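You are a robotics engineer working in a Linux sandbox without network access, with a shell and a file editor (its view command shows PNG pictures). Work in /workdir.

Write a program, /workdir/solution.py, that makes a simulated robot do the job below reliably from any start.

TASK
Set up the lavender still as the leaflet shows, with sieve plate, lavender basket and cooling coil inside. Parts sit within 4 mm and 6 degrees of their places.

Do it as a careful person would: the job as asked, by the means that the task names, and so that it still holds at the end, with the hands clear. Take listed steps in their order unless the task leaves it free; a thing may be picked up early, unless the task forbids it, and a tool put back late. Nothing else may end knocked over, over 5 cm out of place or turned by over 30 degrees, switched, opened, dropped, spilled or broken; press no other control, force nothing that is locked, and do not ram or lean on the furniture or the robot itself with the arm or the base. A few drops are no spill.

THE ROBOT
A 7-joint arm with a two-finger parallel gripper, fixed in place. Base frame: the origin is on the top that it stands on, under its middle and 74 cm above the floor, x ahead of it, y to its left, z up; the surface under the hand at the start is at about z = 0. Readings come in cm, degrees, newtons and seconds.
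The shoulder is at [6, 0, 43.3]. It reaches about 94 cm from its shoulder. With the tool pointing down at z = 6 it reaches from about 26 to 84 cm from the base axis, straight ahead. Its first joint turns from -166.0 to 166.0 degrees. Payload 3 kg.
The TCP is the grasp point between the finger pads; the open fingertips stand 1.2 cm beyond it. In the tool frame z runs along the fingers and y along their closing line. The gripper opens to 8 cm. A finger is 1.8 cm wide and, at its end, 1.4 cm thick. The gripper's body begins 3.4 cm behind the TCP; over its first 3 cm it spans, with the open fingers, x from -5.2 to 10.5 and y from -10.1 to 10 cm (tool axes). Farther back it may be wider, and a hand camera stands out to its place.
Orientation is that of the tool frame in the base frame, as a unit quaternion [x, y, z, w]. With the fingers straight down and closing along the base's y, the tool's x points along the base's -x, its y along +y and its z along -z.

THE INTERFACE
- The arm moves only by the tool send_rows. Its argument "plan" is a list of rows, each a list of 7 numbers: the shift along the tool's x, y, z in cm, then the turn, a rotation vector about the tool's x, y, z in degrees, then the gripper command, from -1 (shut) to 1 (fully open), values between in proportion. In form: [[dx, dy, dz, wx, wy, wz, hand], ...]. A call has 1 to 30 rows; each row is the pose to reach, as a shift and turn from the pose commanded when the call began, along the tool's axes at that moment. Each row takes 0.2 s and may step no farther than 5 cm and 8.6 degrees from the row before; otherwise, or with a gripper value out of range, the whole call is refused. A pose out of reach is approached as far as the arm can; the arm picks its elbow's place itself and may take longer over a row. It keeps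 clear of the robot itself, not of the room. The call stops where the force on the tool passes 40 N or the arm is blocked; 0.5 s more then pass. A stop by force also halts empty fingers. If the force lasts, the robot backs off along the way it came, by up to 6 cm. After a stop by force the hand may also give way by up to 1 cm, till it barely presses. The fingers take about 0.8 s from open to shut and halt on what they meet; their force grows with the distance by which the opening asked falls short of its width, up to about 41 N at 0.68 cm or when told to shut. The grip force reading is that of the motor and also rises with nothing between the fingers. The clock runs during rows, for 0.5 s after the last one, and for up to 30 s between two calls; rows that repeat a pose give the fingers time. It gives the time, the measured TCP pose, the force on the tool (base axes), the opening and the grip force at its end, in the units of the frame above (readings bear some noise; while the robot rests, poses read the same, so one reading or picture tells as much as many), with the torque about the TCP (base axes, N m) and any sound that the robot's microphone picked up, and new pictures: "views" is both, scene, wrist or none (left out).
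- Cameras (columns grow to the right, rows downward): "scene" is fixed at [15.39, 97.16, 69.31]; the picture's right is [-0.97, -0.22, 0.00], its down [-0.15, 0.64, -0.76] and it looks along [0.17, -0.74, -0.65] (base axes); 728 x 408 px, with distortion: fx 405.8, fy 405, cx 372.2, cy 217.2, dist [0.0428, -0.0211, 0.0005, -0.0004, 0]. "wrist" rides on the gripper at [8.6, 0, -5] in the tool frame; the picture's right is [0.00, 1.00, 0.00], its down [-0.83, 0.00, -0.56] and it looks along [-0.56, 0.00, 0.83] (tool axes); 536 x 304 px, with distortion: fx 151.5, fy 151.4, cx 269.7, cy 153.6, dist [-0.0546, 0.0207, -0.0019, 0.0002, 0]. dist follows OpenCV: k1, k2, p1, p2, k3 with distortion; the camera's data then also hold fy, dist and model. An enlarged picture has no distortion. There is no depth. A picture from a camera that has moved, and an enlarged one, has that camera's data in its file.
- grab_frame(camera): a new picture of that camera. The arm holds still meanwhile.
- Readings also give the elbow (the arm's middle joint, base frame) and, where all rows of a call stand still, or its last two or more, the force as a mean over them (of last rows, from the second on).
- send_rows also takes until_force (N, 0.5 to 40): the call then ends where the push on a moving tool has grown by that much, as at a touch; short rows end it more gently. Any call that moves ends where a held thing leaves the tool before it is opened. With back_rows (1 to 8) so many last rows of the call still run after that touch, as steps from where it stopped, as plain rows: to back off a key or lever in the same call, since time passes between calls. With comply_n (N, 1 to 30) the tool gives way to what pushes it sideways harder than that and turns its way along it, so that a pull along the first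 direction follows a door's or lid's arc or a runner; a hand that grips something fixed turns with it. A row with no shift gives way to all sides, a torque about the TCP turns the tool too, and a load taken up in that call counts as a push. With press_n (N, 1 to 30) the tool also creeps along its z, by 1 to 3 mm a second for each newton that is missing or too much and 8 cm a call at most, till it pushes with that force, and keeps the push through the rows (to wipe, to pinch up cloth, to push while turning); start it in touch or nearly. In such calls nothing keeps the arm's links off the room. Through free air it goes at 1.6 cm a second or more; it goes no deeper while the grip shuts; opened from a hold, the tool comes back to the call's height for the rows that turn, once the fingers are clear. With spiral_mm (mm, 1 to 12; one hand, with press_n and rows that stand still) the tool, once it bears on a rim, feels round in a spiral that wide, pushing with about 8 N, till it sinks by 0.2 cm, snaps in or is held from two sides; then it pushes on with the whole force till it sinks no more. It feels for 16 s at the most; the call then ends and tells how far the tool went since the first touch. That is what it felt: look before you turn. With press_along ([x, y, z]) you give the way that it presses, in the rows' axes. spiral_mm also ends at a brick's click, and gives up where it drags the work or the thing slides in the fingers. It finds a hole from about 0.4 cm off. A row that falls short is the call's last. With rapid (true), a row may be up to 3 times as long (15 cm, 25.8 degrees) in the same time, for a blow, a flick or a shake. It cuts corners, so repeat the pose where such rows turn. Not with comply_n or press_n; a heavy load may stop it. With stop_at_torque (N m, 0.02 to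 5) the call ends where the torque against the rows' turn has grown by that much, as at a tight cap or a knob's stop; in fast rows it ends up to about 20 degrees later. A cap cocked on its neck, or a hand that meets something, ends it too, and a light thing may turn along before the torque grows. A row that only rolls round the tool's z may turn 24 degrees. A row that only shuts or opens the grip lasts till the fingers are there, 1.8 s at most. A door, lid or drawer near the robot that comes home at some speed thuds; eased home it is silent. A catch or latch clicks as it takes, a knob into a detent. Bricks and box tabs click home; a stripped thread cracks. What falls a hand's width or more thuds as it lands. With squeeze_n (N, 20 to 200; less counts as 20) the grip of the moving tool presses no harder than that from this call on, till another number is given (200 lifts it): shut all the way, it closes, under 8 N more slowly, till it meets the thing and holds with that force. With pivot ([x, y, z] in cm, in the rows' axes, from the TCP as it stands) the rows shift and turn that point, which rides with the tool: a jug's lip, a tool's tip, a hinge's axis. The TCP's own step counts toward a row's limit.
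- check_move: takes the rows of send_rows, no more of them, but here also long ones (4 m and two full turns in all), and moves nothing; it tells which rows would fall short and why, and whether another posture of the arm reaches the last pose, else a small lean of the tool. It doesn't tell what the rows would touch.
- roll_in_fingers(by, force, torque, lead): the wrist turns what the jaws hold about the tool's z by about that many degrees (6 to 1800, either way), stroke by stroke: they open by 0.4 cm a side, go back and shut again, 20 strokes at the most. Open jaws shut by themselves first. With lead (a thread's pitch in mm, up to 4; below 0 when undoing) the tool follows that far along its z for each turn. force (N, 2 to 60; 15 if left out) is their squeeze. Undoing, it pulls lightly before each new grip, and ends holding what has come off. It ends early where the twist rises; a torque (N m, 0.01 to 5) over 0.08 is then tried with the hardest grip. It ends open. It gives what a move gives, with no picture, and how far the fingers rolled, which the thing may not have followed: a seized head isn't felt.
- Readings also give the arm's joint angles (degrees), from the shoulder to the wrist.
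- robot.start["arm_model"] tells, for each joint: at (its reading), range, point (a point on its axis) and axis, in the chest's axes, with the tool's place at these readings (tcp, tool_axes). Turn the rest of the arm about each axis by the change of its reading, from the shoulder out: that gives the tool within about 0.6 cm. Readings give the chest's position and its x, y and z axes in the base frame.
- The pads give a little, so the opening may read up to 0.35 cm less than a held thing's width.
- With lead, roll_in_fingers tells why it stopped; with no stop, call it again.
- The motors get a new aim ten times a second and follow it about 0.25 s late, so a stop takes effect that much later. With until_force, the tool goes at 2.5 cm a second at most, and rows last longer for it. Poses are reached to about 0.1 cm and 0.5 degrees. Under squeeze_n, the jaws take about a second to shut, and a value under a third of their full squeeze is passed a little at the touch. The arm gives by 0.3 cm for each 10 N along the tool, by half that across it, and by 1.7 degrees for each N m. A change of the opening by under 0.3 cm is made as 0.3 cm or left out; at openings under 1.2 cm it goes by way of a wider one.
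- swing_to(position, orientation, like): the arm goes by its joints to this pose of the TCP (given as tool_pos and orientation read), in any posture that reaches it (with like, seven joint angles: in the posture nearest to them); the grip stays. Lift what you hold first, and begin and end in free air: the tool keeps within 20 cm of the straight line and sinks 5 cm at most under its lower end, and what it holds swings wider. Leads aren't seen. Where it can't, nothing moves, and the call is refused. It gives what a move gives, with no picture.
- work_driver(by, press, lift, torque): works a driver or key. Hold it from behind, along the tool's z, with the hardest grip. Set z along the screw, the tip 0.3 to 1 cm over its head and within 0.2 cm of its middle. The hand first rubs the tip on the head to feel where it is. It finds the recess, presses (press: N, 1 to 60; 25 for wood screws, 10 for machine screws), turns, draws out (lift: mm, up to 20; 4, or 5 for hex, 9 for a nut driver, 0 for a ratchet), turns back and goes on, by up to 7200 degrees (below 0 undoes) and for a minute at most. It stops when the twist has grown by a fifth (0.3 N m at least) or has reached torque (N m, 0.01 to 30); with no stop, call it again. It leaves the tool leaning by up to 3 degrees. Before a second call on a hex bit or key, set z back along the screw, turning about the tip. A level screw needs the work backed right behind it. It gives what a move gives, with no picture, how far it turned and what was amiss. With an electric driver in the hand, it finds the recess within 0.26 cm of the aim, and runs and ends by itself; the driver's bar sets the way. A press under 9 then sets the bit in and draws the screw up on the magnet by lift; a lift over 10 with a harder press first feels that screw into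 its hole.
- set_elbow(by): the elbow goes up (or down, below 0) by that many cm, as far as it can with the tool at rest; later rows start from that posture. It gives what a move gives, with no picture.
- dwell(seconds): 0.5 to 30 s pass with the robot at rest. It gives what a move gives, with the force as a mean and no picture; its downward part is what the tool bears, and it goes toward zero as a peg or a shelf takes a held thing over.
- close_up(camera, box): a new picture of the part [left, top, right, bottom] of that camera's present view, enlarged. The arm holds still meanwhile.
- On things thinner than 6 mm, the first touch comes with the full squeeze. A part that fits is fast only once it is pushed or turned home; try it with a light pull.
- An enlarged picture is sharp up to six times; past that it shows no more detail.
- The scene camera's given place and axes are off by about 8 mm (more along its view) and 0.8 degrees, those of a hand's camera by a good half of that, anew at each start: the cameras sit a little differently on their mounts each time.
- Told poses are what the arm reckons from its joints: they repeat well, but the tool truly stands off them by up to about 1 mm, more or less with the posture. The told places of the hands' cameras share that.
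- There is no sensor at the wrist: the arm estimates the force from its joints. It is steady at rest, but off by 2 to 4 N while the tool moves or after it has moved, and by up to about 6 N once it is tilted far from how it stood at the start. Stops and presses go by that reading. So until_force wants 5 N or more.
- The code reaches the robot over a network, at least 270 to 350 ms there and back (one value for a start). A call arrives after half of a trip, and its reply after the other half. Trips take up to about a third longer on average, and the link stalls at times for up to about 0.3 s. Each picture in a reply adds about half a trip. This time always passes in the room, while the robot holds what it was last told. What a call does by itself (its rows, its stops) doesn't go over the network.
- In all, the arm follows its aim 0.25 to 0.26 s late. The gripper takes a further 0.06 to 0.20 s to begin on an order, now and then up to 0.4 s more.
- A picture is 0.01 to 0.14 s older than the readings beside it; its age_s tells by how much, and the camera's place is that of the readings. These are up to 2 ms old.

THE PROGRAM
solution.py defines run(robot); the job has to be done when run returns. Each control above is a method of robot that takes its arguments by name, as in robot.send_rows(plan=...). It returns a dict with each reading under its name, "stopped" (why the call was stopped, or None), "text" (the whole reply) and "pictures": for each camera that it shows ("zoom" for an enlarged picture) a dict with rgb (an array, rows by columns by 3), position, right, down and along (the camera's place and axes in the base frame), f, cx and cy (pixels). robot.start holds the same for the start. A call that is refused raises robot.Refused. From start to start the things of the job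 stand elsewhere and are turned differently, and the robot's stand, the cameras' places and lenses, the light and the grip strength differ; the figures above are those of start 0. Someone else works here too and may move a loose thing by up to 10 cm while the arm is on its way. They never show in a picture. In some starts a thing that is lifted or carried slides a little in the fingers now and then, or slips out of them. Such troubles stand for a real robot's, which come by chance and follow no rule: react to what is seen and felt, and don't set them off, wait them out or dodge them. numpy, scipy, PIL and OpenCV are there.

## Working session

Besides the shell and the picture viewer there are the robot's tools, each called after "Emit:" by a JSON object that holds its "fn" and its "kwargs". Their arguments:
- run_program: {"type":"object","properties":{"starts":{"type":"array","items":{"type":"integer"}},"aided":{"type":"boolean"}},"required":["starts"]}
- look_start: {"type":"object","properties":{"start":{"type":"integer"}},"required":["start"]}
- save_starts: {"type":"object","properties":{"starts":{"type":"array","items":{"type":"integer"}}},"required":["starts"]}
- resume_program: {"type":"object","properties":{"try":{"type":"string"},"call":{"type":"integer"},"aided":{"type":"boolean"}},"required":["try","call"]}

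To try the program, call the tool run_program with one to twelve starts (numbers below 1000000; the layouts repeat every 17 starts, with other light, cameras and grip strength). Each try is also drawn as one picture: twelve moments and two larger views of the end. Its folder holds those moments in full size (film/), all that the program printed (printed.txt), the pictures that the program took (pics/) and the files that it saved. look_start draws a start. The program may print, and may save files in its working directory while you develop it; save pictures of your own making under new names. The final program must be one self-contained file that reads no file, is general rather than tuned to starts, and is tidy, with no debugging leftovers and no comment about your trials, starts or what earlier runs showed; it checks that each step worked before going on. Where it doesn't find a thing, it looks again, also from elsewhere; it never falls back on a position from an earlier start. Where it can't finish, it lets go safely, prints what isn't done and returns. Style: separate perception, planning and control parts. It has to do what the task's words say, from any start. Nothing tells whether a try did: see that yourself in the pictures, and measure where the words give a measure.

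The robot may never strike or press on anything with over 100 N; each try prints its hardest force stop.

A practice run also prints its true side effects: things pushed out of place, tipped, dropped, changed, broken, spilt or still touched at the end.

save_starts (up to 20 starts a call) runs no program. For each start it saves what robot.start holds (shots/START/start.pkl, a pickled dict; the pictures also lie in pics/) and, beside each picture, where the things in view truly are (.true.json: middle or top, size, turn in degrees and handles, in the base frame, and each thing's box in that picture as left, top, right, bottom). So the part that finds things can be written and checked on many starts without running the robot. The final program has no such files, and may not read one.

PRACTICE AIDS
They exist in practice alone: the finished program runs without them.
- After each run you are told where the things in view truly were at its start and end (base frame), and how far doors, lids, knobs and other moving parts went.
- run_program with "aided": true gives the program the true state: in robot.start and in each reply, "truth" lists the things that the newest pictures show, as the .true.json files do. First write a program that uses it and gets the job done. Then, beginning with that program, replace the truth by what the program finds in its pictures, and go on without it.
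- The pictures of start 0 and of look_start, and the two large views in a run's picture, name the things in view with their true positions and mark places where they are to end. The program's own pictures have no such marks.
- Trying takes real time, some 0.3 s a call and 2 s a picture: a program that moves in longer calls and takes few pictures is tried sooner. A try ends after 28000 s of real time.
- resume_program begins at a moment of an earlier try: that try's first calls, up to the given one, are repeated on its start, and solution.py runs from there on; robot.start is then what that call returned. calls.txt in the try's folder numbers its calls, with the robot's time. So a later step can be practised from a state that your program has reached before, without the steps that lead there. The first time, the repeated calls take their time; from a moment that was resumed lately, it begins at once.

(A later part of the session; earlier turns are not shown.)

```bash
cd /workdir
cat src/h_plan.py
```

```text
# ======================================================================
# Planning: free space, grasps, ways in and out, and paths
# ======================================================================

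TRAVEL_MARGIN = 2.0
JOINT_MARGIN = 4.5
LEAST_ROOM = 0.12
# How much wider than the part the fingers may open, and the cost of each gap.
PICK_GAPS, RELEASE_GAPS = {2.0: 0.0, 1.0: 0.5, 0.65: 6.0}, {1.2: 0.0, 0.7: 0.6, 0.45: 2.2}
FULL_RESERVE = 1.8  # how far a part in a deep grip can slide down before it leaves the pads
PUSH_GAP, LENS_ROOM = 0.7, 3.0
COSTLIEST, LYING_COST = 35.0, 12.0  # a part that is put down on its side has yet to be stood up
LOOKOUT_HEIGHT = 13.5  # the empty hand comes in above every loose part

Grasp = namedtuple("Grasp", "cost tool width")  # the tool's pose in the part's frame
Goal = namedtuple("Goal", "pose depth cost", defaults=[0.0])  # where a part may be set, and how deep it goes in there
# The tool's offsets at which it is past a seat's mouth, in free air with the part, and in free air without it.
Route = namedtuple("Route", "mouth loaded empty")
# The part's pose and its depth in the seat there; the way in and out, and the posture in which that way begins.
Visit = namedtuple("Visit", "cost pose depth route joints opening")
Plan = namedtuple("Plan", "cost grasp pick place")
# The tool's pose where a push begins; its way; the offset and posture that it comes from; the part's pose after it.
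Push = namedtuple("Push", "tool way above joints outcome")


PALM_FIELD, FINGER_FIELD = Field(PALM, 0.2), Field(Body(*fingers_at(0.0).shapes[:3]), 0.08)
HAND_CORNERS = np.concatenate([fingers_at(FULL_OPENING).corners, PALM.corners])


def hand_distance(tool, opening, columns):
    """How far the hand is from the nearest of the points, which are the columns of an array."""
    back = inverse(tool).astype(np.float32)
    own = back[:3, :3] @ columns + back[:3, 3:]
    palm = PALM_FIELD.nearest(own)
    own[1] = np.abs(own[1]) - opening / 2
    return min(palm, FINGER_FIELD.nearest(own))


def columns_of(points):
    return np.ascontiguousarray(points.T, np.float32)


class Space:
    """The things on the table as clouds of points, with the room that the robot has among them."""

    PLINTH_POINTS = PLINTH.surface(1.2)
    PLINTH_COLUMNS = columns_of(PLINTH_POINTS[PLINTH_POINTS[:, 2] < 60])
    # Balls that cover the arm: the joint whose frame holds the ball, its place in that frame, its radius.
    BALLS = ((2, (4, 0, -12), 7.0), (3, (0, 0, 0), 8.5), (3, (-8, 0, 9), 7.0), (3, (-8, 0, 18), 7.0),
             (4, (0, 4, -11), 7.0), (4, (0, -4, -11), 7.0), (5, (0, 5, 0), 6.5), (5, (0, -5, 0), 6.5),
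             (6, (0, 0, -4), 5.5), (6, (0, 0, 1), 5.5))

    def __init__(self, kinematics, things):
        self.kinematics, self.things = kinematics, things
        clouds = [apply(thing.pose, thing.kind.points) for thing in things]
        self.clouds = [columns_of(cloud) for cloud in clouds]
        self.lows = np.array([cloud.min(axis=0) for cloud in clouds]).reshape(-1, 3)
        self.highs = np.array([cloud.max(axis=0) for cloud in clouds]).reshape(-1, 3)
        self.tree = cKDTree(np.concatenate(clouds + [self.PLINTH_POINTS]))

    def hand_room(self, tool, opening, limit=TRAVEL_MARGIN):
        """The room round the hand; the fingertips may come close to the table, and the robot shuns its plinth."""
        corners = apply(tool, HAND_CORNERS)
        low, high = corners.min(axis=0) - limit, corners.max(axis=0) + limit
        if low[2] + limit < 0.08:
            return 0.0
        room = min(limit, np.min(corners[:, 2] + np.where(HAND_CORNERS[:, 2] > -1, 0.9, -0.3)))
        for k in np.flatnonzero(np.all((self.lows < high) & (self.highs > low), axis=1)):
            room = min(room, hand_distance(tool, opening, self.clouds[k]))
            if room < 0:
                return room
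        if low[0] < 16 and low[1] < 23 and high[1] > -14:
            room = min(room, hand_distance(tool, FULL_OPENING, self.PLINTH_COLUMNS) - 0.6)
        return room

    def load_room(self, tool, load, limit=TRAVEL_MARGIN):
        """The room round the points of a held part, which are given in the tool's frame."""
        points = apply(tool, load)
        return min(limit, points[:, 2].min(), self.tree.query(points, distance_upper_bound=limit)[0].min())

    def clearance(self, points):
        """The room round some points, negative if they reach into a thing."""
        low, high = points.min(axis=0) - TRAVEL_MARGIN, points.max(axis=0) + TRAVEL_MARGIN
        near = [self.things[k] for k in np.flatnonzero(np.all((self.lows < high) & (self.highs > low), axis=1))]
        return min(TRAVEL_MARGIN, PLINTH.distance(points).min(),
                   *(thing.kind.bulk.distance(apply(inverse(thing.pose), points)).min() for thing in near))

    def arm_room(self, joints, limit=TRAVEL_MARGIN):
        frames = self.kinematics.frames(joints)
        centres = np.stack([frames[..., k, :3, :3] @ at + frames[..., k, :3, 3] for k, at, _ in self.BALLS], axis=-2)
        reach = np.minimum(self.tree.query(centres, distance_upper_bound=10 + limit)[0], centres[..., 2])
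        return np.minimum((reach - [radius for _, _, radius in self.BALLS]).min(axis=-1), limit)

    def room(self, tool, opening, load, limit=TRAVEL_MARGIN):
        room = self.hand_room(tool, opening, limit)
        return room if load is None or room <= 0 else self.load_room(tool, load, room)


def wedges(kind, hold, tool):
    """Whether the closing fingers would meet a wider piece of the part beyond the stretch that they are to hold."""
    faces = apply(tool, pad_faces(hold.width + 0.08))
    along = apply(inverse(hold.at), faces)[:, 2]
    return np.any((kind.bulk.distance(faces) < 0) & ((along < hold.low) | (along > hold.high)))


@functools.lru_cache(maxsize=None)
def grasps_of(kind, fallen=False):
    """The ways to hold a part, the handiest first. A thin piece of a fallen part may be taken with the fingertips."""
    found, own = [], columns_of(kind.points)
    tilts = [0] + [sign * t for t in (8, 15, 22, 30, 40, 50, 60, 75, 90, 110, 130, 150) for sign in (-1, 1)] + [180]
    for hold, tilt, back in itertools.product(kind.holds, tilts, (0.0, 0.4, 0.75, 0.95) if fallen else (0.0,)):
        cosine, sine = np.abs(level(tilt)[:2]) + 1e-9
        beyond = (PAD_AHEAD - back) * sine + PAD_ASIDE * cosine  # how far the pads reach past the middle of the piece
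        if hold.blind[0] < tilt < hold.blind[1] or back and (back * hold.width > 1.5 or sine < 0.45 or beyond < 0.55):
            continue
        ahead, behind = (min(reach / cosine, PAD_ASIDE / sine) for reach in (PAD_AHEAD - back, PAD_BEHIND + back))
        length = hold.high - hold.low
        for reserve in (0.55, 0.72, *np.arange(0.95, 2.0, 0.25), *np.arange(2.4, length + 0.5, 0.8)):
            overlap = min(reserve, length) - max(reserve - ahead - behind, 0)
            height = hold.high - reserve + ahead if abs(tilt) <= 90 else hold.low + reserve - ahead
            tool = hold.at @ tool_down((0, 0, height), 0, tilt) @ shift(z=-back)
            if (overlap > min(0.5, 0.9 * length) and hand_distance(tool, hold.width + 0.6, own) > 0.1
                    and not wedges(kind, hold, tool) and kind.bulk.distance(apply(tool, [LENS]))[0] > LENS_ROOM):
                above = np.clip((tool[2, 3] - kind.weight[2]) / 2, -1, 1)
                cost = (hold.cost + min(abs(tilt), 90) / 30 + 0.5 * (1 - above) + 2 * max(min(length, 1.5) - overlap, 0)
                        + 6 * max(FULL_RESERVE - reserve, 0) ** 2 + 6 * back ** 2)
                found.append(Grasp(cost, tool, hold.width))
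    return sorted(found, key=lambda grasp: grasp.cost)


def load_of(kind, grasp):
    """Points on the part, in the tool's frame."""
    return apply(inverse(grasp.tool), kind.bulk.surface(1.0))


class Planner:
    """Plans for one part among the other things, from the posture that the arm has now."""

    def __init__(self, kinematics, things, table, joints, failed=()):
        self.kinematics, self.table, self.joints, self.failed = kinematics, table, np.asarray(joints), failed
        self.space = Space(kinematics, things)

    def distance(self, joints):
        """A cost for the way from the present posture."""
        return np.abs((joints - self.joints) / (400, 300, 300, 300, 300, 300, 300)).sum(axis=-1)

    def effort(self, joints):
        return self.kinematics.strain(joints) + self.distance(joints)

    def transfer(self, kind, pose, depth, goals):
        """The best grasp with which the part can be taken from `depth` deep in a seat and set at one of the goals."""
        best, bound, patience = None, COSTLIEST + max([0] + [goal.cost for goal in goals]), np.inf
        for grasp in grasps_of(kind, lean_of(pose) > 20):
            patience -= 1
            if grasp.cost + 1.0 >= bound or patience < 0:
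                break
            pick = self.visit(kind, pose, depth, grasp, min(bound - grasp.cost, COSTLIEST), picking=True)
            place = pick and self.placing(kind, goals, grasp, bound - grasp.cost - pick.cost)
            if place:
                best = Plan(grasp.cost + pick.cost + place.cost, grasp, pick, place)
                bound, patience = best.cost - 0.4, 4 * (pick.cost + place.cost) ** 1.5
        return best

    def placing(self, kind, goals, grasp, bound=np.inf):
        """The best way to set the held part at the first of the goals that it can be taken to."""
        for goal in goals:
            allowed = min(bound - goal.cost, COSTLIEST)
            visit = allowed > 0 and self.visit(kind, goal.pose, goal.depth, grasp, allowed, picking=False)
            if visit:
                return visit._replace(cost=visit.cost + goal.cost)
        return None

    def regrasp_pays(self, kind, plan, goals):
        """Whether a far better grasp than the plan's would do at the goals, if the part stood free on the table."""
        return any(self.placing(kind, goals, grasp, plan.place.cost + 4) for grasp in grasps_of(kind)
                   if grasp.cost < plan.grasp.cost - 5 and apply(grasp.tool, HAND_CORNERS)[:, 2].min() > 0.1)

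    def visit(self, kind, pose, depth, grasp, bound, picking):
        """The best way for the hand to take the part from a pose or to leave it there, if it costs under `bound`."""
        poses = kind.spins(pose)
        tools = np.array(poses) @ grasp.tool
        efforts = np.maximum(*(self.kinematics.least_costs(shift(z=rise) @ tools, self.effort)
                               for rise in (0, depth + 2)))
        gaps = PICK_GAPS if picking else RELEASE_GAPS
        openings = [(cost, min(grasp.width + extra, FULL_OPENING)) for extra, cost in gaps.items()]
        queue = [(effort, k, None, None) for k, effort in enumerate(efforts) if tools[k, 2, 2] < 0.3
                 and not any(close(tools[k], other, 1, 12) for other in self.failed)]
        heapq.heapify(queue)
        best, tries = None, 0
        while queue and queue[0][0] < bound - 0.2 and tries < (3 if best else 9):
            _, k, cost, opening = heapq.heappop(queue)
            if cost is None:
                cost, opening = min((cost + self.crowding(self.space.hand_room(tools[k], opening, 1.2)), opening)
                                    for cost, opening in openings)
                heapq.heappush(queue, (efforts[k] + cost, k, cost, opening))
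                continue
            tries += 1
            for extra, route in self.routes(kind, poses[k], grasp, depth, opening, LOOKOUT_HEIGHT * picking):
                effort, joints = self.postures_along(tools[k], route, picking)
                if cost + extra + effort < bound:
                    bound = cost + extra + effort
                    best = Visit(bound, poses[k], depth, route, joints, opening)
                if effort < efforts[k] + 0.7:
                    break
        return best

    @staticmethod
    def crowding(room):
        return 3.0 * (1.2 - room) ** 2 if room >= LEAST_ROOM else np.inf

    def routes(self, kind, pose, grasp, depth, opening, height):
        """Ways out to free air, with their costs: up out of the seat or aside, then on upward or at a slant.

        The empty hand goes up to `height`, and a part that might swing down in the fingers gets room to hang."""
        tool, load = pose @ grasp.tool, load_of(kind, grasp)
        own, free = columns_of(apply(pose, kind.points)), TRAVEL_MARGIN + 0.2
        lever = abs(np.cross(apply(pose, kind.weight) - tool[:3, 3], UP) @ tool[:3, 1])
        hanging = np.linalg.norm(load, axis=1).max() + free if lever > 1.5 else 0.0
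        outward = heading(tool[:3, 3] - self.kinematics.shoulder)
        aside = 3.5 * level(heading(np.cross(tool[:3, 1], UP)))
        least = min(0.7, self.space.clearance(apply(moved(tool, UP * (depth + 0.8)), load)) - 0.2)
        mouths = [(0.0, UP * (depth + 2.5))] + [(2.0, UP + side * aside) for side in (1, -1) if not depth]
        ways = [(0.0, UP), (0.5, unit(0.3 * UP - tool[:3, 2]))]
        ways += [(0.3 * slant + 0.15 + abs(off) / 200, unit(UP + slant * level(outward + off)))
                 for off in (0, -25, 25, -50, 50) for slant in (0.5, 1.0, 1.7)]
        for (first, mouth), (then, way) in itertools.product(mouths, sorted(ways, key=lambda way: way[0])):
            to_mouth = np.linspace(0 * mouth, mouth, int(np.linalg.norm(mouth)) + 2)[1:]
            tightest, loaded = 1.2, None
            for offset in [*to_mouth, *np.outer(range(1, 20), way) + mouth]:
                there = moved(tool, offset)
                room, beside = self.space.hand_room(there, opening, free + 0.1), hand_distance(there, opening, own)
                tightest = min(tightest, room)
                if room < LEAST_ROOM or beside < 0.05:
                    break
                if offset[2] < depth + 0.8:
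                    continue
                carried = self.space.load_room(there, load, free + 0.1)
                if carried < 0.7 and self.space.clearance(apply(there, load)) < least:
                    break
                if loaded is None and offset[2] >= mouth[2] and min(room, carried) > free and there[2, 3] > hanging:
                    loaded = offset
                if loaded is not None and min(room, beside) > free and offset[2] > max(5.0, height - tool[2, 3]):
                    yield first + then + self.crowding(tightest) / 3, Route(mouth, loaded, offset)
                    break

    def postures_along(self, spot, route, picking):
        """The cost of the arm's postures along a route from a tool pose, and the posture in which to come in."""
        kinematics, outside = self.kinematics, moved(spot, route.empty if picking else route.loaded)
        inner, outer, last = (kinematics.postures(tool) for tool in (spot, outside, moved(spot, route.empty)))
        if not (len(inner) and len(last) and np.any(kinematics.margin(outer) > JOINT_MARGIN)):
            return np.inf, None
        within = kinematics.strain(inner) + np.where(self.space.arm_room(inner) < 1.0, np.inf, 0)
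        hard = np.min(within[:, None] + np.maximum(np.abs(inner[:, None] - outer).max(axis=2) - 30, 0) / 10, axis=0)

        def cost(joints):
            nearest = np.argmin(np.abs(joints[:, None, 3:] - outer[:, 3:]).max(axis=2)
                                + 0.1 * np.abs(joints[:, None, 2] - outer[:, 2]), axis=1)
            own = kinematics.strain(joints)
            return np.maximum(own, hard[nearest]) + 0.2 * own + self.distance(joints) + self.ban(joints)

        joints = kinematics.best(outside, cost)
        return cost(joints[None])[0], joints

    def ban(self, joints):
        """An infinite cost for the postures that the arm cannot swing to."""
        free = (self.kinematics.margin(joints) > JOINT_MARGIN) & (self.space.arm_room(joints) >= TRAVEL_MARGIN)
        return np.where(free, 0, np.inf)

    def overhang(self, spots):
        """How far each spot lies outside of what is known to be table."""
        return np.maximum(np.max(spots[:, :2] @ self.table[:, :2].T + self.table[:, 2], axis=1), 0)

    def roominess(self, spots):
        """For each spot of the table, how well the hand could work there."""
        beside = [np.minimum(self.space.tree.query(spots * (1, 1, 0) + UP * z)[0], most)
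                  for z, most in ((1, 9), (8, 14), (17, 14))]
        awkward = np.maximum(np.abs(np.hypot(spots[:, 0], spots[:, 1]) - 50) - 13, 0) / 3
        return np.mean(beside, axis=0) - awkward - 2 * self.overhang(spots)

    def parking(self, kind, holes, found, rounds):
        """Goals for setting a part down, in order to take it anew: the holes, then the roomiest spots of the table.

        The more upright, the better; the more `rounds` it has been parked, the worse to leave it tilted as `found`."""
        spots = np.array([level(a) * r for a in range(-100, 101, 3) for r in range(32, 69, 2)])
        spots, avoid = spots[self.overhang(spots) == 0], apply(found, kind.body.middle)
        merit = self.roominess(spots) - np.linalg.norm(spots - avoid, axis=1) / 30
        merit[np.linalg.norm(spots - avoid, axis=1) < 8] = -np.inf
        chosen = []
        for spot in spots[np.argsort(-merit)]:
            if len(chosen) < 2 and all(np.linalg.norm(spot - other) > 10 for other in chosen):
                chosen.append(spot)
        goals = [Goal(hole, HOLE_DEPTH) for hole in holes]
        if not kind.round:
            jutting = kind.points[np.hypot(*kind.points[:, :2].T) > 5]
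            poses = [hole @ turn(z=a) for hole in holes for a in range(30, 360, 30)]
            goals += [Goal(pose, HOLE_DEPTH, 4.0) for pose in poses if self.space.clearance(apply(pose, jutting)) > 0.5]
        for tilt, spot in itertools.product(kind.downs, chosen):
            cost = LYING_COST * ((abs(tilt) - kind.downs[0]) / 90 + rounds * (abs(tilt) > max(lean_of(found) - 20, 0)))
            poses = [moved(turn(z=heading(spot) + 130 * rounds) @ pose, spot) for pose in kind.attitudes(tilt, 60)]
            goals += [Goal(pose, 0.0, cost) for pose in poses if self.space.clearance(apply(pose, kind.points)) > 1.0]
        spins = range(0, 360, 30) if kind.dial else [0]
        return [goal._replace(pose=goal.pose @ turn(z=spin)) for goal in goals for spin in spins]

    def nudge(self, kind, pose):
        """The push with the shut fingers that leaves the most room for taking a part, or None."""
        points, weight = apply(pose, kind.points), apply(pose, kind.weight)
        flat = (points - weight) * (1, 1, 0)
        spread = np.sum(flat ** 2, axis=1).mean()
        grasps = grasps_of(kind, lean_of(pose) > 20)
        hands = [(spin @ grasp.tool, min(grasp.width + 1, FULL_OPENING)) for grasp in grasps
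                 if grasp.cost < grasps[0].cost + 8 for spin in kind.spins(pose)]
        hands = [hand for hand in hands if hand[0][2, 2] < -0.5 and apply(hand[0], HAND_CORNERS)[:, 2].min() > 0.1]
        hands = hands[::len(hands) // 150 + 1]

        def motion(lever, way):
            share = spread / (spread + lever @ lever)
            spin = math.degrees(np.cross(lever, way)[2] * share / spread)
            return nudged(np.eye(4), (*way * share, 0, 0, spin), weight)

        def merit(lever, way):
            move = motion(lever, way)
            access = max([0.0] + [self.space.hand_room(move @ tool, opening) for tool, opening in hands])
            return 3 * access + self.roominess(apply(move, [weight]))[0] - np.linalg.norm(way) / 10

        def tightest(lever, way):
            return min(self.space.clearance(apply(motion(lever, k / 6 * way), points[::3])) for k in range(1, 7))

        trials = [(np.zeros(3), level(a) * length) for a in range(0, 360, 15) for length in (3, 6, 9, 12)]
        trials += [(level(a + side) * (extent - inset), level(a) * length)
                   for a, side, length, inset in itertools.product(range(0, 360, 15), (90, -90), (2, 3.5), (1.2, 2.8))
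                   if (extent := np.max(flat @ level(a + side))) > 4.5]
        least, now = min(0.5, self.space.clearance(points) - 0.15), merit(*np.zeros((2, 3)))
        rated = [(merit(lever, way), lever, way) for lever, way in trials if tightest(lever, way) > least]
        pushes = (self.pushing(columns_of(points), weight + lever, way, motion(lever, way) @ pose)
                  for rating, lever, way in sorted(rated, key=lambda entry: -entry[0]) if rating > now)
        return next(filter(None, pushes), None)

    def pushing(self, own, aim, way, outcome):
        """How the hand can push the points of a part along a way through the point `aim`; or None."""
        ahead, tilts = unit(way), (0, -13, 13, -26, 26, -40, 40, -55, -68)
        stroke = way + PUSH_GAP * ahead
        for tilt, height, yaw in itertools.product(tilts, (-0.5, 0.0, 0.5, 1.3, 2.1), range(0, 360, 15)):
            tool = tool_down(aim + UP * height - 10 * ahead, heading(way) + yaw, tilt)
            if self.space.hand_room(moved(tool, 8 * ahead), 0) < -1.5:
                continue
            for _ in range(12):
                tool = moved(tool, ahead * min(hand_distance(tool, 0, own), 2.0))
            if hand_distance(tool, 0, own) > 0.1 or PALM_FIELD.nearest(columns_of(apply(inverse(tool), own.T))) < 0.5:
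                continue
            tool = moved(tool, -PUSH_GAP * ahead)
            if (self.roomy(tool, stroke) and not any(close(tool, other, 1, 12) for other in self.failed)
                    and (above := self.way_down(tool, stroke, own)) is not None):
                joints = self.kinematics.best(moved(tool, above), lambda joints: self.effort(joints) + self.ban(joints))
                if joints is not None and self.ban(joints) == 0:
                    return Push(tool, stroke, above, joints, outcome)
        return None

    def roomy(self, tool, way):
        """Whether the shut hand has room all along a way."""
        return all(self.space.hand_room(moved(tool, share * way), 0) > 0.3 for share in np.linspace(0, 1, 16))

    def way_down(self, tool, stroke, own):
        """An offset from which the hand can come down past the part's points to push, and leave again; or None."""
        end, back = moved(tool, stroke), -tool[:3, 2]
        for above in (rise * way for rise in (LOOKOUT_HEIGHT, 24) for way in (UP, back, unit(UP + back))):
            tools = [tool, end, moved(tool, above), moved(end, above)]
            descent = (moved(tool, share * above) for share in np.linspace(0, 0.5, 16))
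            if (self.space.hand_room(tools[2], FULL_OPENING) >= TRAVEL_MARGIN
                    and self.space.hand_room(tools[3], FULL_OPENING) > 1
                    and all(hand_distance(there, 0, own) > 0.25 for there in descent)
                    and self.roomy(tool, above) and self.roomy(end, above)
                    and self.kinematics.least_costs(tools, self.exposure).max() < 6):
                return above
        return None

    def exposure(self, joints):
        """The strain of postures, which is infinite where the arm would touch something."""
        return self.kinematics.strain(joints) + np.where(self.space.arm_room(np.nan_to_num(joints)) < 1.0, np.inf, 0)

    def lookout(self, point, distance, yaws):
        """The handiest posture from which the camera sees a point, facing one of these ways; or None."""
        tools = [tool_down((0, 0, 0), yaw, tilt) for yaw in yaws for tilt in (0, -15, 15, -30)]
        tools = [moved(tool, point - apply(tool, LENS + distance * CLEAR_SIGHT)) for tool in tools]
        efforts = self.kinematics.least_costs(tools, self.effort) + np.tile((0, 0.2, 0.2, 0.5), len(yaws))
        for k in np.argsort(efforts)[:np.sum(efforts < 8)]:
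            if self.space.hand_room(tools[k], FULL_OPENING, 2.8) >= 2.8:
                joints = self.kinematics.best(tools[k], lambda joints: self.effort(joints) + self.ban(joints))
                if joints is not None and self.effort(joints) + self.ban(joints) < 9:
                    return joints
        return None


class Router:
    """Finds ways for the arm through free air, from its present posture, with the points of a held part if any."""

    SWEEP = np.array([0.6, 0.6, 0.3, 0.5, 0.25, 0.25, 0.12])  # about how far a degree of each joint moves the hand
    STRIDE = np.array([10, 12, 10, 7, 20, 14, 25])

    def __init__(self, space, joints, opening, load):
        self.space, self.kinematics = space, space.kinematics
        self.joints, self.opening, self.load = joints, opening, load
        self.tool = self.kinematics.tool(joints)
        self.room_here, self.arm_room_here = space.room(self.tool, opening, load), space.arm_room(joints)

    def path(self, goal):
        """Postures through which the arm can swing to the posture `goal`, or None."""
        if self.free(self.joints, goal):
            return [goal]
        free = functools.lru_cache(None)(lambda first, last: self.free(np.array(first), np.array(last)))
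        ends = [self.escapes(self.joints), self.escapes(goal)]
        for (_, first), (_, last) in sorted(itertools.product(*ends), key=lambda pair: pair[0][0] + pair[1][0]):
            stops = [tuple(posture) for posture in (self.joints, first, last, goal)]
            if free(*stops[:2]) and free(*stops[2:]) and free(*stops[1:3]):
                return self.shortened([self.joints, first, last, goal])
        return self.detour(goal)

    def escapes(self, joints):
        """The posture itself and others above it, with their costs."""
        tool, found = self.kinematics.tool(joints), [(0.0, joints)]
        outward = level(heading(tool[:3, 3] - self.kinematics.shoulder))
        for rise, out in itertools.product((0, 5, 10, 16, 23, 32, 42), (0, -9, 9, -20, 18)):
            if (rise or out) and tool[2, 3] + rise < 62:
                other = self.kinematics.nearest(moved(tool, rise * UP + out * outward), joints, 40)
                if other is not None and self.kinematics.margin(other) > JOINT_MARGIN:
                    found.append((rise + abs(out) / 2 + np.abs(other - joints).max() / 20, other))
        return found

    def detour(self, goal, rounds=900):
        """Grow random chains of postures from both ends, favouring high ones, till two of them can be joined."""
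        random = np.random.default_rng(0)
        trees = [[self.joints]], [[goal]]
        for k in range(rounds):
            own, other = trees[k % 2], trees[1 - k % 2]
            heights = np.minimum(self.kinematics.tool(np.array([chain[-1] for chain in own]))[:, 2, 3], 50)
            chain = own[np.argmax(heights + random.gumbel(size=len(own)) * 6)]
            posture = np.clip(chain[-1] + random.normal(size=7) * self.STRIDE * random.uniform(0.3, 1.3),
                              self.kinematics.low + JOINT_MARGIN, self.kinematics.high - JOINT_MARGIN)
            if self.free(chain[-1], posture):
                own.append(chain + [posture])
                for near in sorted(other, key=lambda end: np.abs(end[-1] - posture) @ self.SWEEP)[:2]:
                    if self.free(posture, near[-1]):
                        return self.shortened((own[-1] + near[::-1])[::-1 if k % 2 else 1])
        return None

    def shortened(self, stops):
        """The stops after the first, without those that can be skipped."""
        if len(stops) == 1:
            return []
        k = next(k for k in range(len(stops) - 1, 0, -1) if k == 1 or self.free(stops[0], stops[k]))
        return [stops[k]] * bool(np.any(stops[k] != stops[0])) + self.shortened(stops[k:])

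    def free(self, first, last):
        """Whether the joints can go straight from one posture to the other; less room will do near a tight start."""
        count = int(np.abs(last - first) @ self.SWEEP / 1.2) + 2
        joints = np.linspace(first, last, count)
        tools = self.kinematics.tool(joints)
        gone = np.linalg.norm(tools[:, :3, 3] - self.tool[:3, 3], axis=1)
        needed = np.minimum(TRAVEL_MARGIN, self.room_here - 0.2 + gone / 8) - 0.01
        arm_needs = np.minimum(needed - 1.0, self.arm_room_here - 0.2 + gone / 16)
        order = sorted(range(count), key=lambda k: (k % 8 > 0, k % 2))
        return bool(np.all(tools[:, 2, 2] < 0.4)
                    and all(self.space.room(tools[k], self.opening, self.load) >= needed[k] for k in order)
                    and np.all(self.space.arm_room(joints) >= arm_needs))
```

```bash
cd /workdir && cat src/i_arm.py src/j_scout.py src/b_kin.py
```

```text
# ======================================================================
# Control: the arm and the gripper
# ======================================================================

class Trouble(Exception):
    """A step did not go as planned."""


class Blocked(Trouble):
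    """The hand cannot get where it was to go."""


class Lost(Trouble):
    """The part is not where it was thought to be."""


class Slipped(Lost):
    """The held part has left the fingers."""


class Arm:
    """Moves the robot and keeps its latest readings."""

    ROW_TIME, MOST_ROWS = 0.2, 30
    SHUT = 0.12  # at a smaller opening there is nothing between the fingers
    HOP = np.array([45, 40, 45, 45, 60, 45, 100])

    def __init__(self, robot):
        self.robot, self.kinematics = robot, Kinematics(robot.start)
        self.asked, self.held_width = FULL_OPENING, None
        self.read(robot.start)

    def read(self, reply):
        self.tool = frame(reply["tool_pos"], Rotation.from_quat(reply["orientation"]).as_matrix())
        self.joints, self.opening = np.array(reply["joint angles"], float), float(reply["gripper_width"])
        if self.held_width is not None and (self.opening < self.held_width - min(0.6 * self.held_width, 1.2)
                                            or "left the tool" in str(reply["stopped"])):
            self.catch()
        return reply["stopped"]

    def catch(self):
        """After a slip, shut the fingers to learn whether they still hold some of the part."""
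        self.held_width = None
        self.read(self.robot.send_rows(plan=self.rows_to(self.tool, 8), views="none"))
        if self.opening < self.SHUT:
            raise Slipped("it has left the fingers")
        self.held_width = self.opening
        raise Trouble("it has slid in the fingers")

    def rows_to(self, target, count):
        """Rows that lead straight from the measured pose to the target."""
        steps = [between(np.eye(4), inverse(self.tool) @ target, (k + 1) / count) for k in range(count)]
        return [[*map(float, T[:3, 3]), *map(float, vector_of(T[:3, :3])), self.asked / 4 - 1] for T in steps]

    def slide(self, target, speed=2.5, touch=12.0):
        """Move in a straight line, in cm a second, till the push grows by `touch`. Tells whether the way was free."""
        while True:
            distance, angle = gap(self.tool, target)
            count = max(1, math.ceil(max(distance / speed, angle / (5 * speed)) / self.ROW_TIME))
            guard = {} if touch is None else {"until_force": touch}
            rows = self.rows_to(target, count)[:self.MOST_ROWS]
            if self.read(self.robot.send_rows(plan=rows, views="none", **guard)):
                return False
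            left, askew = gap(self.tool, target)
            if count <= self.MOST_ROWS:
                return left < 0.6 and askew < 2.5
            if left + askew / 5 > distance + angle / 5 - speed:
                return False

    def can_slide(self, target):
        """Ask the robot whether it would get there in a straight line."""
        return "every row is in reach" in self.robot.check_move(plan=self.rows_to(target, 1))["text"]

    def feel_in(self, force):
        """Bear down on a rim and feel round for the way in."""
        self.read(self.robot.send_rows(plan=self.rows_to(self.tool, 5), press_n=force, spiral_mm=4,
                                       press_along=(-self.tool[2, :3]).tolist(), views="none"))

    def swing(self, joints, halvings=2):
        """Go straight in the joints, in hops that the robot takes as they are."""
        hops = math.ceil(np.max(np.abs(joints - self.joints) / self.HOP) - 1e-6)
        for posture in np.linspace(self.joints, joints, max(hops, 1) + 1)[1:]:
            self.hop(posture, halvings)

    def hop(self, joints, halvings):
        tool = self.kinematics.tool(joints)
        try:
            reply = self.robot.swing_to(position=tool[:3, 3].tolist(), like=joints.tolist(),
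                                        orientation=Rotation.from_matrix(tool[:3, :3]).as_quat().tolist())
        except self.robot.Refused as refusal:
            if not halvings:
                raise Blocked(f"a swing was refused: {refusal}") from None
            self.hop((self.joints + joints) / 2, halvings - 1)
            self.hop(joints, halvings - 1)
            return
        stopped = self.read(reply)
        if stopped:
            raise Blocked(f"a swing was stopped: {stopped}")

    def fingers(self, opening, **options):
        self.asked = float(opening)
        self.read(self.robot.send_rows(plan=self.rows_to(self.tool, 1), views="none", **options))

    def open(self, opening):
        self.held_width = None
        if abs(opening - self.asked) > 0.05:
            self.fingers(opening)

    def release(self, opening, width):
        """Let go of something of this width. Fingers that halt short may press on a rim from within: ease them."""
        self.open(opening)
        if abs(self.opening - opening) > 0.15:
            self.fingers(max(min(opening, self.opening - 0.32), width + 0.25))

    def grip(self, width, squeeze):
        """Shut the fingers; tells whether they hold something of about this width."""
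        self.fingers(0.0, squeeze_n=squeeze)
        if abs(self.opening - width) < 0.45:
            self.held_width = self.opening
        return self.held_width is not None


class Eyes:
    """Takes enlarged pictures with the hand camera."""

    SHARPNESS = 22.0  # pixels to a centimetre

    def __init__(self, robot, arm, optics):
        self.robot, self.arm, self.optics = robot, arm, optics
        picture = robot.start["pictures"]["wrist"]
        self.lens = inverse(arm.tool) @ View(picture, optics, arm.tool, arm.opening).told
        self.matrix = np.array([[picture["f"], 0, picture["cx"]], [0, picture["fy"], picture["cy"]], [0, 0, 1.0]])
        self.distortion, self.size = np.array(picture["dist"], float), np.array(picture["rgb"].shape[1::-1])

    def tile(self, middle=(0.5, 0.5), zoom=1.0):
        """The piece of the picture round `middle`, which is given in shares of its width and height."""
        corner = np.clip(np.subtract(middle, 0.5 / zoom), 0, 1 - 1 / zoom)
        box = (np.array([corner, corner + 1 / zoom]) * self.size).round().astype(int).ravel().tolist()
        picture = self.robot.close_up(camera="wrist", box=box)["pictures"]["zoom"]
        return View(picture, self.optics, self.arm.tool, self.arm.opening)

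    def on(self, points, margin=1.0):
        """A view that takes in the points with a margin."""
        seen = apply(inverse(self.arm.tool @ self.lens @ self.optics.mount), points)
        seen[:, 2] = np.maximum(seen[:, 2], np.maximum(np.abs(seen[:, 0]) / 2, np.abs(seen[:, 1]) / 1.2))
        pixels = cv2.projectPoints(seen, np.zeros(3), np.zeros(3), self.matrix, self.distortion)[0][:, 0]
        scale = self.matrix[0, 0] / np.linalg.norm(seen.mean(axis=0))
        low, high = pixels.min(axis=0) - margin * scale, pixels.max(axis=0) + margin * scale
        low, high = np.clip([low, high], 0, self.size)
        nearest = self.matrix[0, 0] / np.linalg.norm(seen, axis=1).min()
        zoom = min(self.SHARPNESS / max(scale, nearest / 1.25), *(self.size / np.maximum(high - low, 1)))
        return self.tile((low + high) / 2 / self.size, np.clip(zoom, 1, 6))
# ======================================================================
# Control: getting about, and finding things
# ======================================================================

def corners_of(*things):
    return np.concatenate([apply(thing.pose, thing.kind.body.corners) for thing in things])


class Scout:
    """Takes the hand through free air, and keeps the scene up to date."""

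    SURVEY_HEIGHT, SURVEY_RADIUS = 42.0, 45.0
    SWEEP = ((-18, (0.25, 0.55)), (18, (0.35,)))  # the hand's tilt and the tiles' heights, stop by stop

    def __init__(self, robot):
        self.arm, self.scene = Arm(robot), Scene(Optics())
        self.eyes = Eyes(robot, self.arm, self.scene.optics)
        self.failed = []  # tool poses that turned out to be blocked

    def planner(self, *without):
        return Planner(self.arm.kinematics, self.scene.things(*without), self.scene.table, self.arm.joints, self.failed)

    def travel(self, joints, part=None, load=None):
        """Swing to a posture, with the part that is held and its points."""
        space = Space(self.arm.kinematics, self.scene.things(part))
        path = Router(space, self.arm.joints, self.arm.opening, load).path(joints)
        if path is None:
            raise Blocked("there is no free way for the arm")
        for posture in path:
            self.arm.swing(posture)

    def sweep(self, offset=0.0):
        """Views of the whole table from above."""
        arm, views = self.arm, []
        if arm.tool[2, 3] < self.SURVEY_HEIGHT and self.scene.stand.pose is None:
            arm.slide(moved(arm.tool, UP * (self.SURVEY_HEIGHT - arm.tool[2, 3])), 10, None)
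        bearings = np.arange(-105, 96, 20)[::-1 if arm.tool[1, 3] > 0 else 1] + offset
        for bearing, (tilt, heights) in zip(bearings, itertools.cycle(self.SWEEP)):
            spot = arm.kinematics.shoulder * (1, 1, 0) + level(bearing) * self.SURVEY_RADIUS + UP * self.SURVEY_HEIGHT
            with contextlib.suppress(Blocked):
                self.travel(arm.kinematics.best(tool_down(spot, bearing, tilt), arm.kinematics.strain))
                arm.open(FULL_OPENING)
                views += [self.eyes.tile((0.5, height), 2) for height in heights]
        return views

    def survey(self):
        """Find everything, sweeping the table anew if need be; then learn how the camera sits."""
        views = []
        for offset in (0, 10, -10):
            views += self.sweep(offset)
            self.scene.optics.balance(views)
            self.scene.survey(views)
            if not self.scene.missing() and self.scene.has(LEAFLET):
                break
        if self.scene.stand.pose is None:
            raise Trouble("the stand is not to be seen")
        stand, search = self.scene.stand, self.scene.search(views, self.scene.stand)
        self.scene.optics.calibrate(views + self.views_round([stand], (30, 20, 30, 20)), stand, search.screens)
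        for thing in self.scene.things(stand):
            if thing.kind is not WALL:
                self.scene.refit(views, thing)

    def views_round(self, things, distances, margin=1.0):
        """Views of some things from as many sides as there are distances, as far as the hand can get there."""
        views, middle = [], np.mean([thing.middle for thing in things], axis=0)
        for k, distance in enumerate(distances):
            yaw = heading(middle) + (k + 0.5) * 360 / len(distances) - 180
            planner = self.planner()
            lookouts = (planner.lookout(middle, distance + back, yaw + np.arange(-spread, spread + 1, 15))
                        for back, spread in ((0, 30), (0, 60), (8, 60), (18, 60)))
            joints = next((joints for joints in lookouts if joints is not None), None)
            if joints is not None:
                with contextlib.suppress(Blocked):
                    self.travel(joints)
                    self.arm.open(FULL_OPENING)
                    views.append(self.eyes.on(corners_of(*things), margin))
        return views

    def find(self, part):
        """Look for a part where it should be, then round that place, then all over the table; tells if it is found."""
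        scene = self.scene
        if part.pose is not None:
            if self.verify(part, part.pose):
                return True
            views = self.views_round([part], (38, 38, 38), 18.0)
            scene.refresh(views, scene.loose_near(part, 25.0))
            if self.confirm(part, scene.guesses(views, part, part.middle, 25.0)):
                return True
        for offset in (10, -10):
            part.pose = None
            if self.confirm(part, scene.guesses(self.sweep(offset), part, np.zeros(3), 88.0)):
                return True
        return False

    def confirm(self, part, guesses):
        """Look at the likeliest guesses in turn, till the part is seen at one of them."""
        return any(self.verify(part, guess.pose) for guess in guesses[:4] if guess.score > 0.1)

    def verify(self, part, pose):
        """Look closely at a place; tells whether the part is seen there."""
        before, part.pose = part.pose, pose
        if self.scene.examine(self.views_round([part], (23, 23, 23), 5.0), part):
            return True
        part.pose = before
        return False

    def inspect(self):
        """Look the still over from the top down, and go after any part that has left its seat."""
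        scene, seated = self.scene, [part for part in self.scene.parts if part.seated]
        views = self.views_round(seated, (34, 34, 34), 2.0) if seated else []
        for part in reversed(seated):
            in_view = scene.search(views, part).share_in_view(part.kind, part.pose) > 0.6
            if in_view and not scene.bears(part) and not scene.sits(views, part):
                self.find(part)
# ======================================================================
# The arm's kinematics
# ======================================================================

class Kinematics:
    """Forward and inverse kinematics of the seven joints, in the angles that the robot reads out."""

    UPPER_ARM, ELBOW_OFFSET, FOREARM, WRIST_OFFSET, WRIST_TO_TCP = 31.6, 8.25, 38.4, 8.8, 20.7

    def __init__(self, start):
        model = start["arm_model"]
        self.shoulder = np.array(model["point"][0]) + np.array(start["chest position"])
        self.low, self.high = np.array(model["range"], float).T

    def frames(self, joints):
        """The frames after each joint and the tool's frame: [..., 8, 4, 4]."""
        joints = np.radians(np.asarray(joints, float))
        offsets = ((0, 0, 0), (0, 0, 0), (0, 0, self.UPPER_ARM), (self.ELBOW_OFFSET, 0, 0),
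                   (-self.ELBOW_OFFSET, 0, self.FOREARM), (0, 0, 0), (-self.WRIST_OFFSET, 0, 0))
        T = frame(self.shoulder)
        result = []
        for k, offset in enumerate(offsets):
            link = np.broadcast_to(frame(offset), joints.shape[:-1] + (4, 4)).copy()
            i, j = (2, 0) if k % 2 else (0, 1)  # the joints turn about z and y by turns
            link[..., i, i] = link[..., j, j] = np.cos(joints[..., k])
            link[..., j, i] = np.sin(joints[..., k])
            link[..., i, j] = -link[..., j, i]
            T = T @ link
            result.append(T)
        result.append(T @ shift(z=self.WRIST_TO_TCP))
        return np.stack(result, axis=-3)

    def tool(self, joints):
        return self.frames(joints)[..., 7, :, :]

    def solutions(self, poses, last):
        """Four solutions for each tool pose and angle of the last joint, [poses, 4 * angles, 7]; NaN where none is."""
        x, y, z, tcp = np.repeat(np.asarray(poses)[:, :3], len(last), axis=0).transpose(2, 0, 1)
        q7 = np.radians(np.tile(last, len(poses)))
        x6 = np.cos(q7)[:, None] * x - np.sin(q7)[:, None] * y
        y6 = np.cross(z, x6)
        wrist = tcp - self.WRIST_TO_TCP * z + self.WRIST_OFFSET * x6 - self.shoulder
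        span = np.linalg.norm(wrist, axis=1)
        a, upper, fore = self.ELBOW_OFFSET, self.UPPER_ARM, self.FOREARM
        l1, l2 = math.hypot(a, upper), math.hypot(a, fore)
        with np.errstate(invalid="ignore"):
            q4 = np.arccos((span ** 2 - l1 ** 2 - l2 ** 2) / (2 * l1 * l2)) + math.atan2(a, upper) + math.atan2(a, fore)
            along = fore + upper * np.cos(q4) + a * np.sin(q4)
            across = -a - upper * np.sin(q4) + a * np.cos(q4)
            wz, wx = np.sum(wrist * z, axis=1), np.sum(wrist * x6, axis=1)
            spread = np.arccos(along / np.hypot(wz, wx))
        found = []
        for side in (1, -1):
            q6 = np.arctan2(-wx, wz) + side * spread
            z5 = np.cos(q6)[:, None] * z - np.sin(q6)[:, None] * x6
            x4 = (wrist - along[:, None] * z5) / across[:, None]
            y4 = np.cross(z5, x4)
            q5 = np.arctan2(-np.sum(y6 * x4, axis=1), np.sum(y6 * y4, axis=1))
            z3 = np.cos(q4)[:, None] * z5 - np.sin(q4)[:, None] * x4
            for lean in (1, -1):
                q1 = np.arctan2(lean * z3[:, 1], lean * z3[:, 0])
                q2 = lean * np.arccos(np.clip(z3[:, 2], -1, 1))
                y2 = np.stack([-np.sin(q1), np.cos(q1), 0 * q1], axis=1)
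                q3 = np.arctan2(-np.sum(y4 * np.cross(y2, z3), axis=1), np.sum(y4 * y2, axis=1))
                found.append(np.stack([q1, q2, q3, q4, q5, q6, q7], axis=1).reshape(len(poses), -1, 7))
        q = np.degrees(np.concatenate(found, axis=1))
        q[..., 5] = wrap(q[..., 5] - 73) + 73
        return q

    def postures(self, T, last=None):
        """The postures that reach the tool pose T, at these angles of the last joint or all along its range."""
        q = self.solutions([T], np.arange(self.low[6], self.high[6], 2.0) if last is None else last)[0]
        return q[self.margin(q) >= 0]

    def least_costs(self, poses, cost):
        """For each pose, roughly the least `cost(postures)`; infinite where it is out of reach."""
        q = self.solutions(poses, np.arange(self.low[6], self.high[6], 4.0))
        with np.errstate(invalid="ignore"):
            untwist = q[..., 2] * np.clip(1.3 - np.abs(q[..., 1]) / 12, 0, 1)
            q[..., 0], q[..., 2] = wrap(q[..., 0] + untwist), q[..., 2] - untwist
            return np.where(self.margin(q) >= 0, cost(q), np.inf).min(axis=1)

    def best(self, T, cost):
        """The posture at T for which `cost(postures)` is least, or None."""
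        found = self.postures(T)
        if not len(found):
            return None
        seeds = found[np.argsort(cost(found))[:3], 6]
        upright = found[np.argmin(np.abs(found[:, 1])), 6]
        found = self.postures(T, np.add.outer([*seeds, upright], np.linspace(-2, 2, 21)).ravel())
        return found[np.argmin(cost(found))]

    def nearest(self, T, joints, leeway=12):
        """The easiest posture at T that keeps within about `leeway` of these joint angles, or None."""
        return self.best(T, lambda q: self.strain(q) + np.sum(((q - joints) / leeway) ** 2, axis=-1))

    def strain(self, joints):
        """A cost for twisted postures and for joints near their ends."""
        slack = np.minimum(joints - self.low, self.high - joints)
        tight = np.maximum(1 - slack / (25, 20, 25, 12, 25, 20, 20), 0)
        return 6 * np.sum(tight ** 2, axis=-1) + (joints[..., 2] / 45) ** 2 + (joints[..., 4] / 110) ** 2

    def margin(self, joints):
        """How far the joint nearest to one of its ends is from it."""
        return np.minimum(joints - self.low, self.high - joints).min(axis=-1)
```

```bash
cd /workdir && ls runs/040_start216 runs/040_start216/film; cat runs/040_start216/printed.txt; wc -l runs/040_start216/calls.txt; cut -c1-200 runs/040_start216/calls.txt | head -150
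```

```text
runs/040_start216:
calls.txt
film
film.png
pics
printed.txt
solution.py

runs/040_start216/film:
00_0s.png
01_17s.png
02_67s.png
03_86s.png
04_110s.png
05_140s.png
06_165s.png
07_210s.png
08_247s.png
09_291s.png
10_383s.png
11_430s.png
spirit burner: the hand's way is blocked
spirit burner: the hand's way is blocked
spirit burner: the hand's way is blocked
spirit burner: the hand's way is blocked
spirit burner: the hand's way is blocked
spirit burner: the hand's way is blocked
spirit burner: the hand's way is blocked
spirit burner: the hand's way is blocked
spirit burner: the hand's way is blocked
spirit burner: the hand's way is blocked
spirit burner: the hand's way is blocked
Stopped: the spirit burner could not be seated.
Not in place: spirit burner, large ring, boiler, sieve plate, short column, lavender basket, onion dome, blue flask, funnel, small ring, tall cooler, cooling coil, swan neck, thermometer.
276 runs/040_start216/calls.txt
1 2.5 s send_rows
2 5.7 s swing_to
3 6.0 s close_up
4 6.5 s close_up
5 8.8 s swing_to
6 9.2 s close_up
7 11.5 s swing_to
8 11.9 s close_up
9 12.4 s close_up
10 14.7 s swing_to
11 15.1 s close_up
12 17.4 s swing_to
13 17.7 s close_up
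14 18.3 s close_up
15 20.6 s swing_to
16 21.0 s close_up
17 23.3 s swing_to
18 23.6 s close_up
19 24.1 s close_up
20 26.4 s swing_to
21 26.8 s close_up
22 29.0 s swing_to
23 29.4 s close_up
24 29.9 s close_up
25 32.2 s swing_to
26 32.5 s close_up
27 34.8 s swing_to
28 35.1 s close_up
29 35.6 s close_up
30 66.9 s swing_to
31 69.2 s swing_to
32 71.4 s swing_to
33 73.6 s swing_to
34 73.9 s close_up
35 77.5 s swing_to
36 80.9 s swing_to
37 81.3 s close_up
38 83.0 s swing_to
39 83.4 s close_up
40 86.4 s swing_to
41 89.2 s swing_to
42 89.6 s close_up
43 95.0 s send_rows
44 97.4 s swing_to
45 97.7 s close_up
46 98.3 s close_up
47 98.9 s check_move
48 104.0 s send_rows
49 104.3 s close_up
50 105.6 s send_rows
51 105.9 s check_move
52 108.0 s send_rows
53 110.0 s send_rows
54 112.1 s send_rows
55 112.4 s close_up
56 115.0 s swing_to
57 116.6 s swing_to
58 116.9 s close_up
59 118.3 s send_rows
60 118.6 s check_move
61 120.3 s send_rows
62 121.5 s send_rows
63 121.9 s close_up
64 124.7 s swing_to
65 127.1 s swing_to
66 127.5 s close_up
67 128.2 s close_up
68 128.7 s check_move
69 130.0 s send_rows
70 130.3 s check_move
71 132.0 s send_rows
72 133.2 s send_rows
73 133.5 s close_up
74 136.3 s swing_to
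75 136.7 s close_up
76 138.1 s send_rows
77 138.4 s check_move
78 140.1 s send_rows
79 141.5 s send_rows
80 141.9 s close_up
81 144.3 s swing_to
82 144.7 s close_up
83 145.3 s close_up
84 146.6 s send_rows
85 147.0 s check_move
86 148.7 s send_rows
87 150.0 s send_rows
88 150.3 s close_up
89 153.7 s swing_to
90 156.8 s swing_to
91 157.2 s close_up
92 157.8 s close_up
93 159.0 s send_rows
94 159.4 s check_move
95 161.0 s send_rows
96 162.3 s send_rows
97 162.6 s close_up
98 165.2 s swing_to
99 167.5 s swing_to
100 167.8 s close_up
101 168.5 s close_up
102 169.8 s send_rows
103 170.2 s check_move
104 171.9 s send_rows
105 173.2 s send_rows
106 173.6 s close_up
107 175.4 s swing_to
108 177.5 s swing_to
109 177.9 s close_up
110 179.2 s send_rows
111 180.2 s send_rows
112 180.6 s check_move
113 182.2 s send_rows
114 182.6 s close_up
115 183.8 s send_rows
116 184.2 s close_up
117 186.6 s send_rows
118 186.9 s close_up
119 188.4 s send_rows
120 190.5 s send_rows
121 190.8 s close_up
122 193.3 s send_rows
123 198.0 s swing_to
124 199.3 s send_rows
125 199.6 s close_up
126 200.3 s close_up
127 200.9 s check_move
128 205.9 s send_rows
129 206.3 s close_up
130 207.6 s send_rows
131 208.0 s check_move
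132 210.1 s send_rows
133 212.1 s send_rows
134 214.2 s send_rows
135 214.6 s close_up
136 217.2 s swing_to
137 218.6 s swing_to
138 218.9 s close_up
139 219.6 s close_up
140 221.0 s send_rows
141 221.4 s check_move
142 223.1 s send_rows
143 224.3 s send_rows
144 224.7 s close_up
145 226.8 s swing_to
146 228.9 s swing_to
147 229.3 s close_up
148 230.6 s send_rows
149 231.7 s send_rows
150 232.0 s check_move
```

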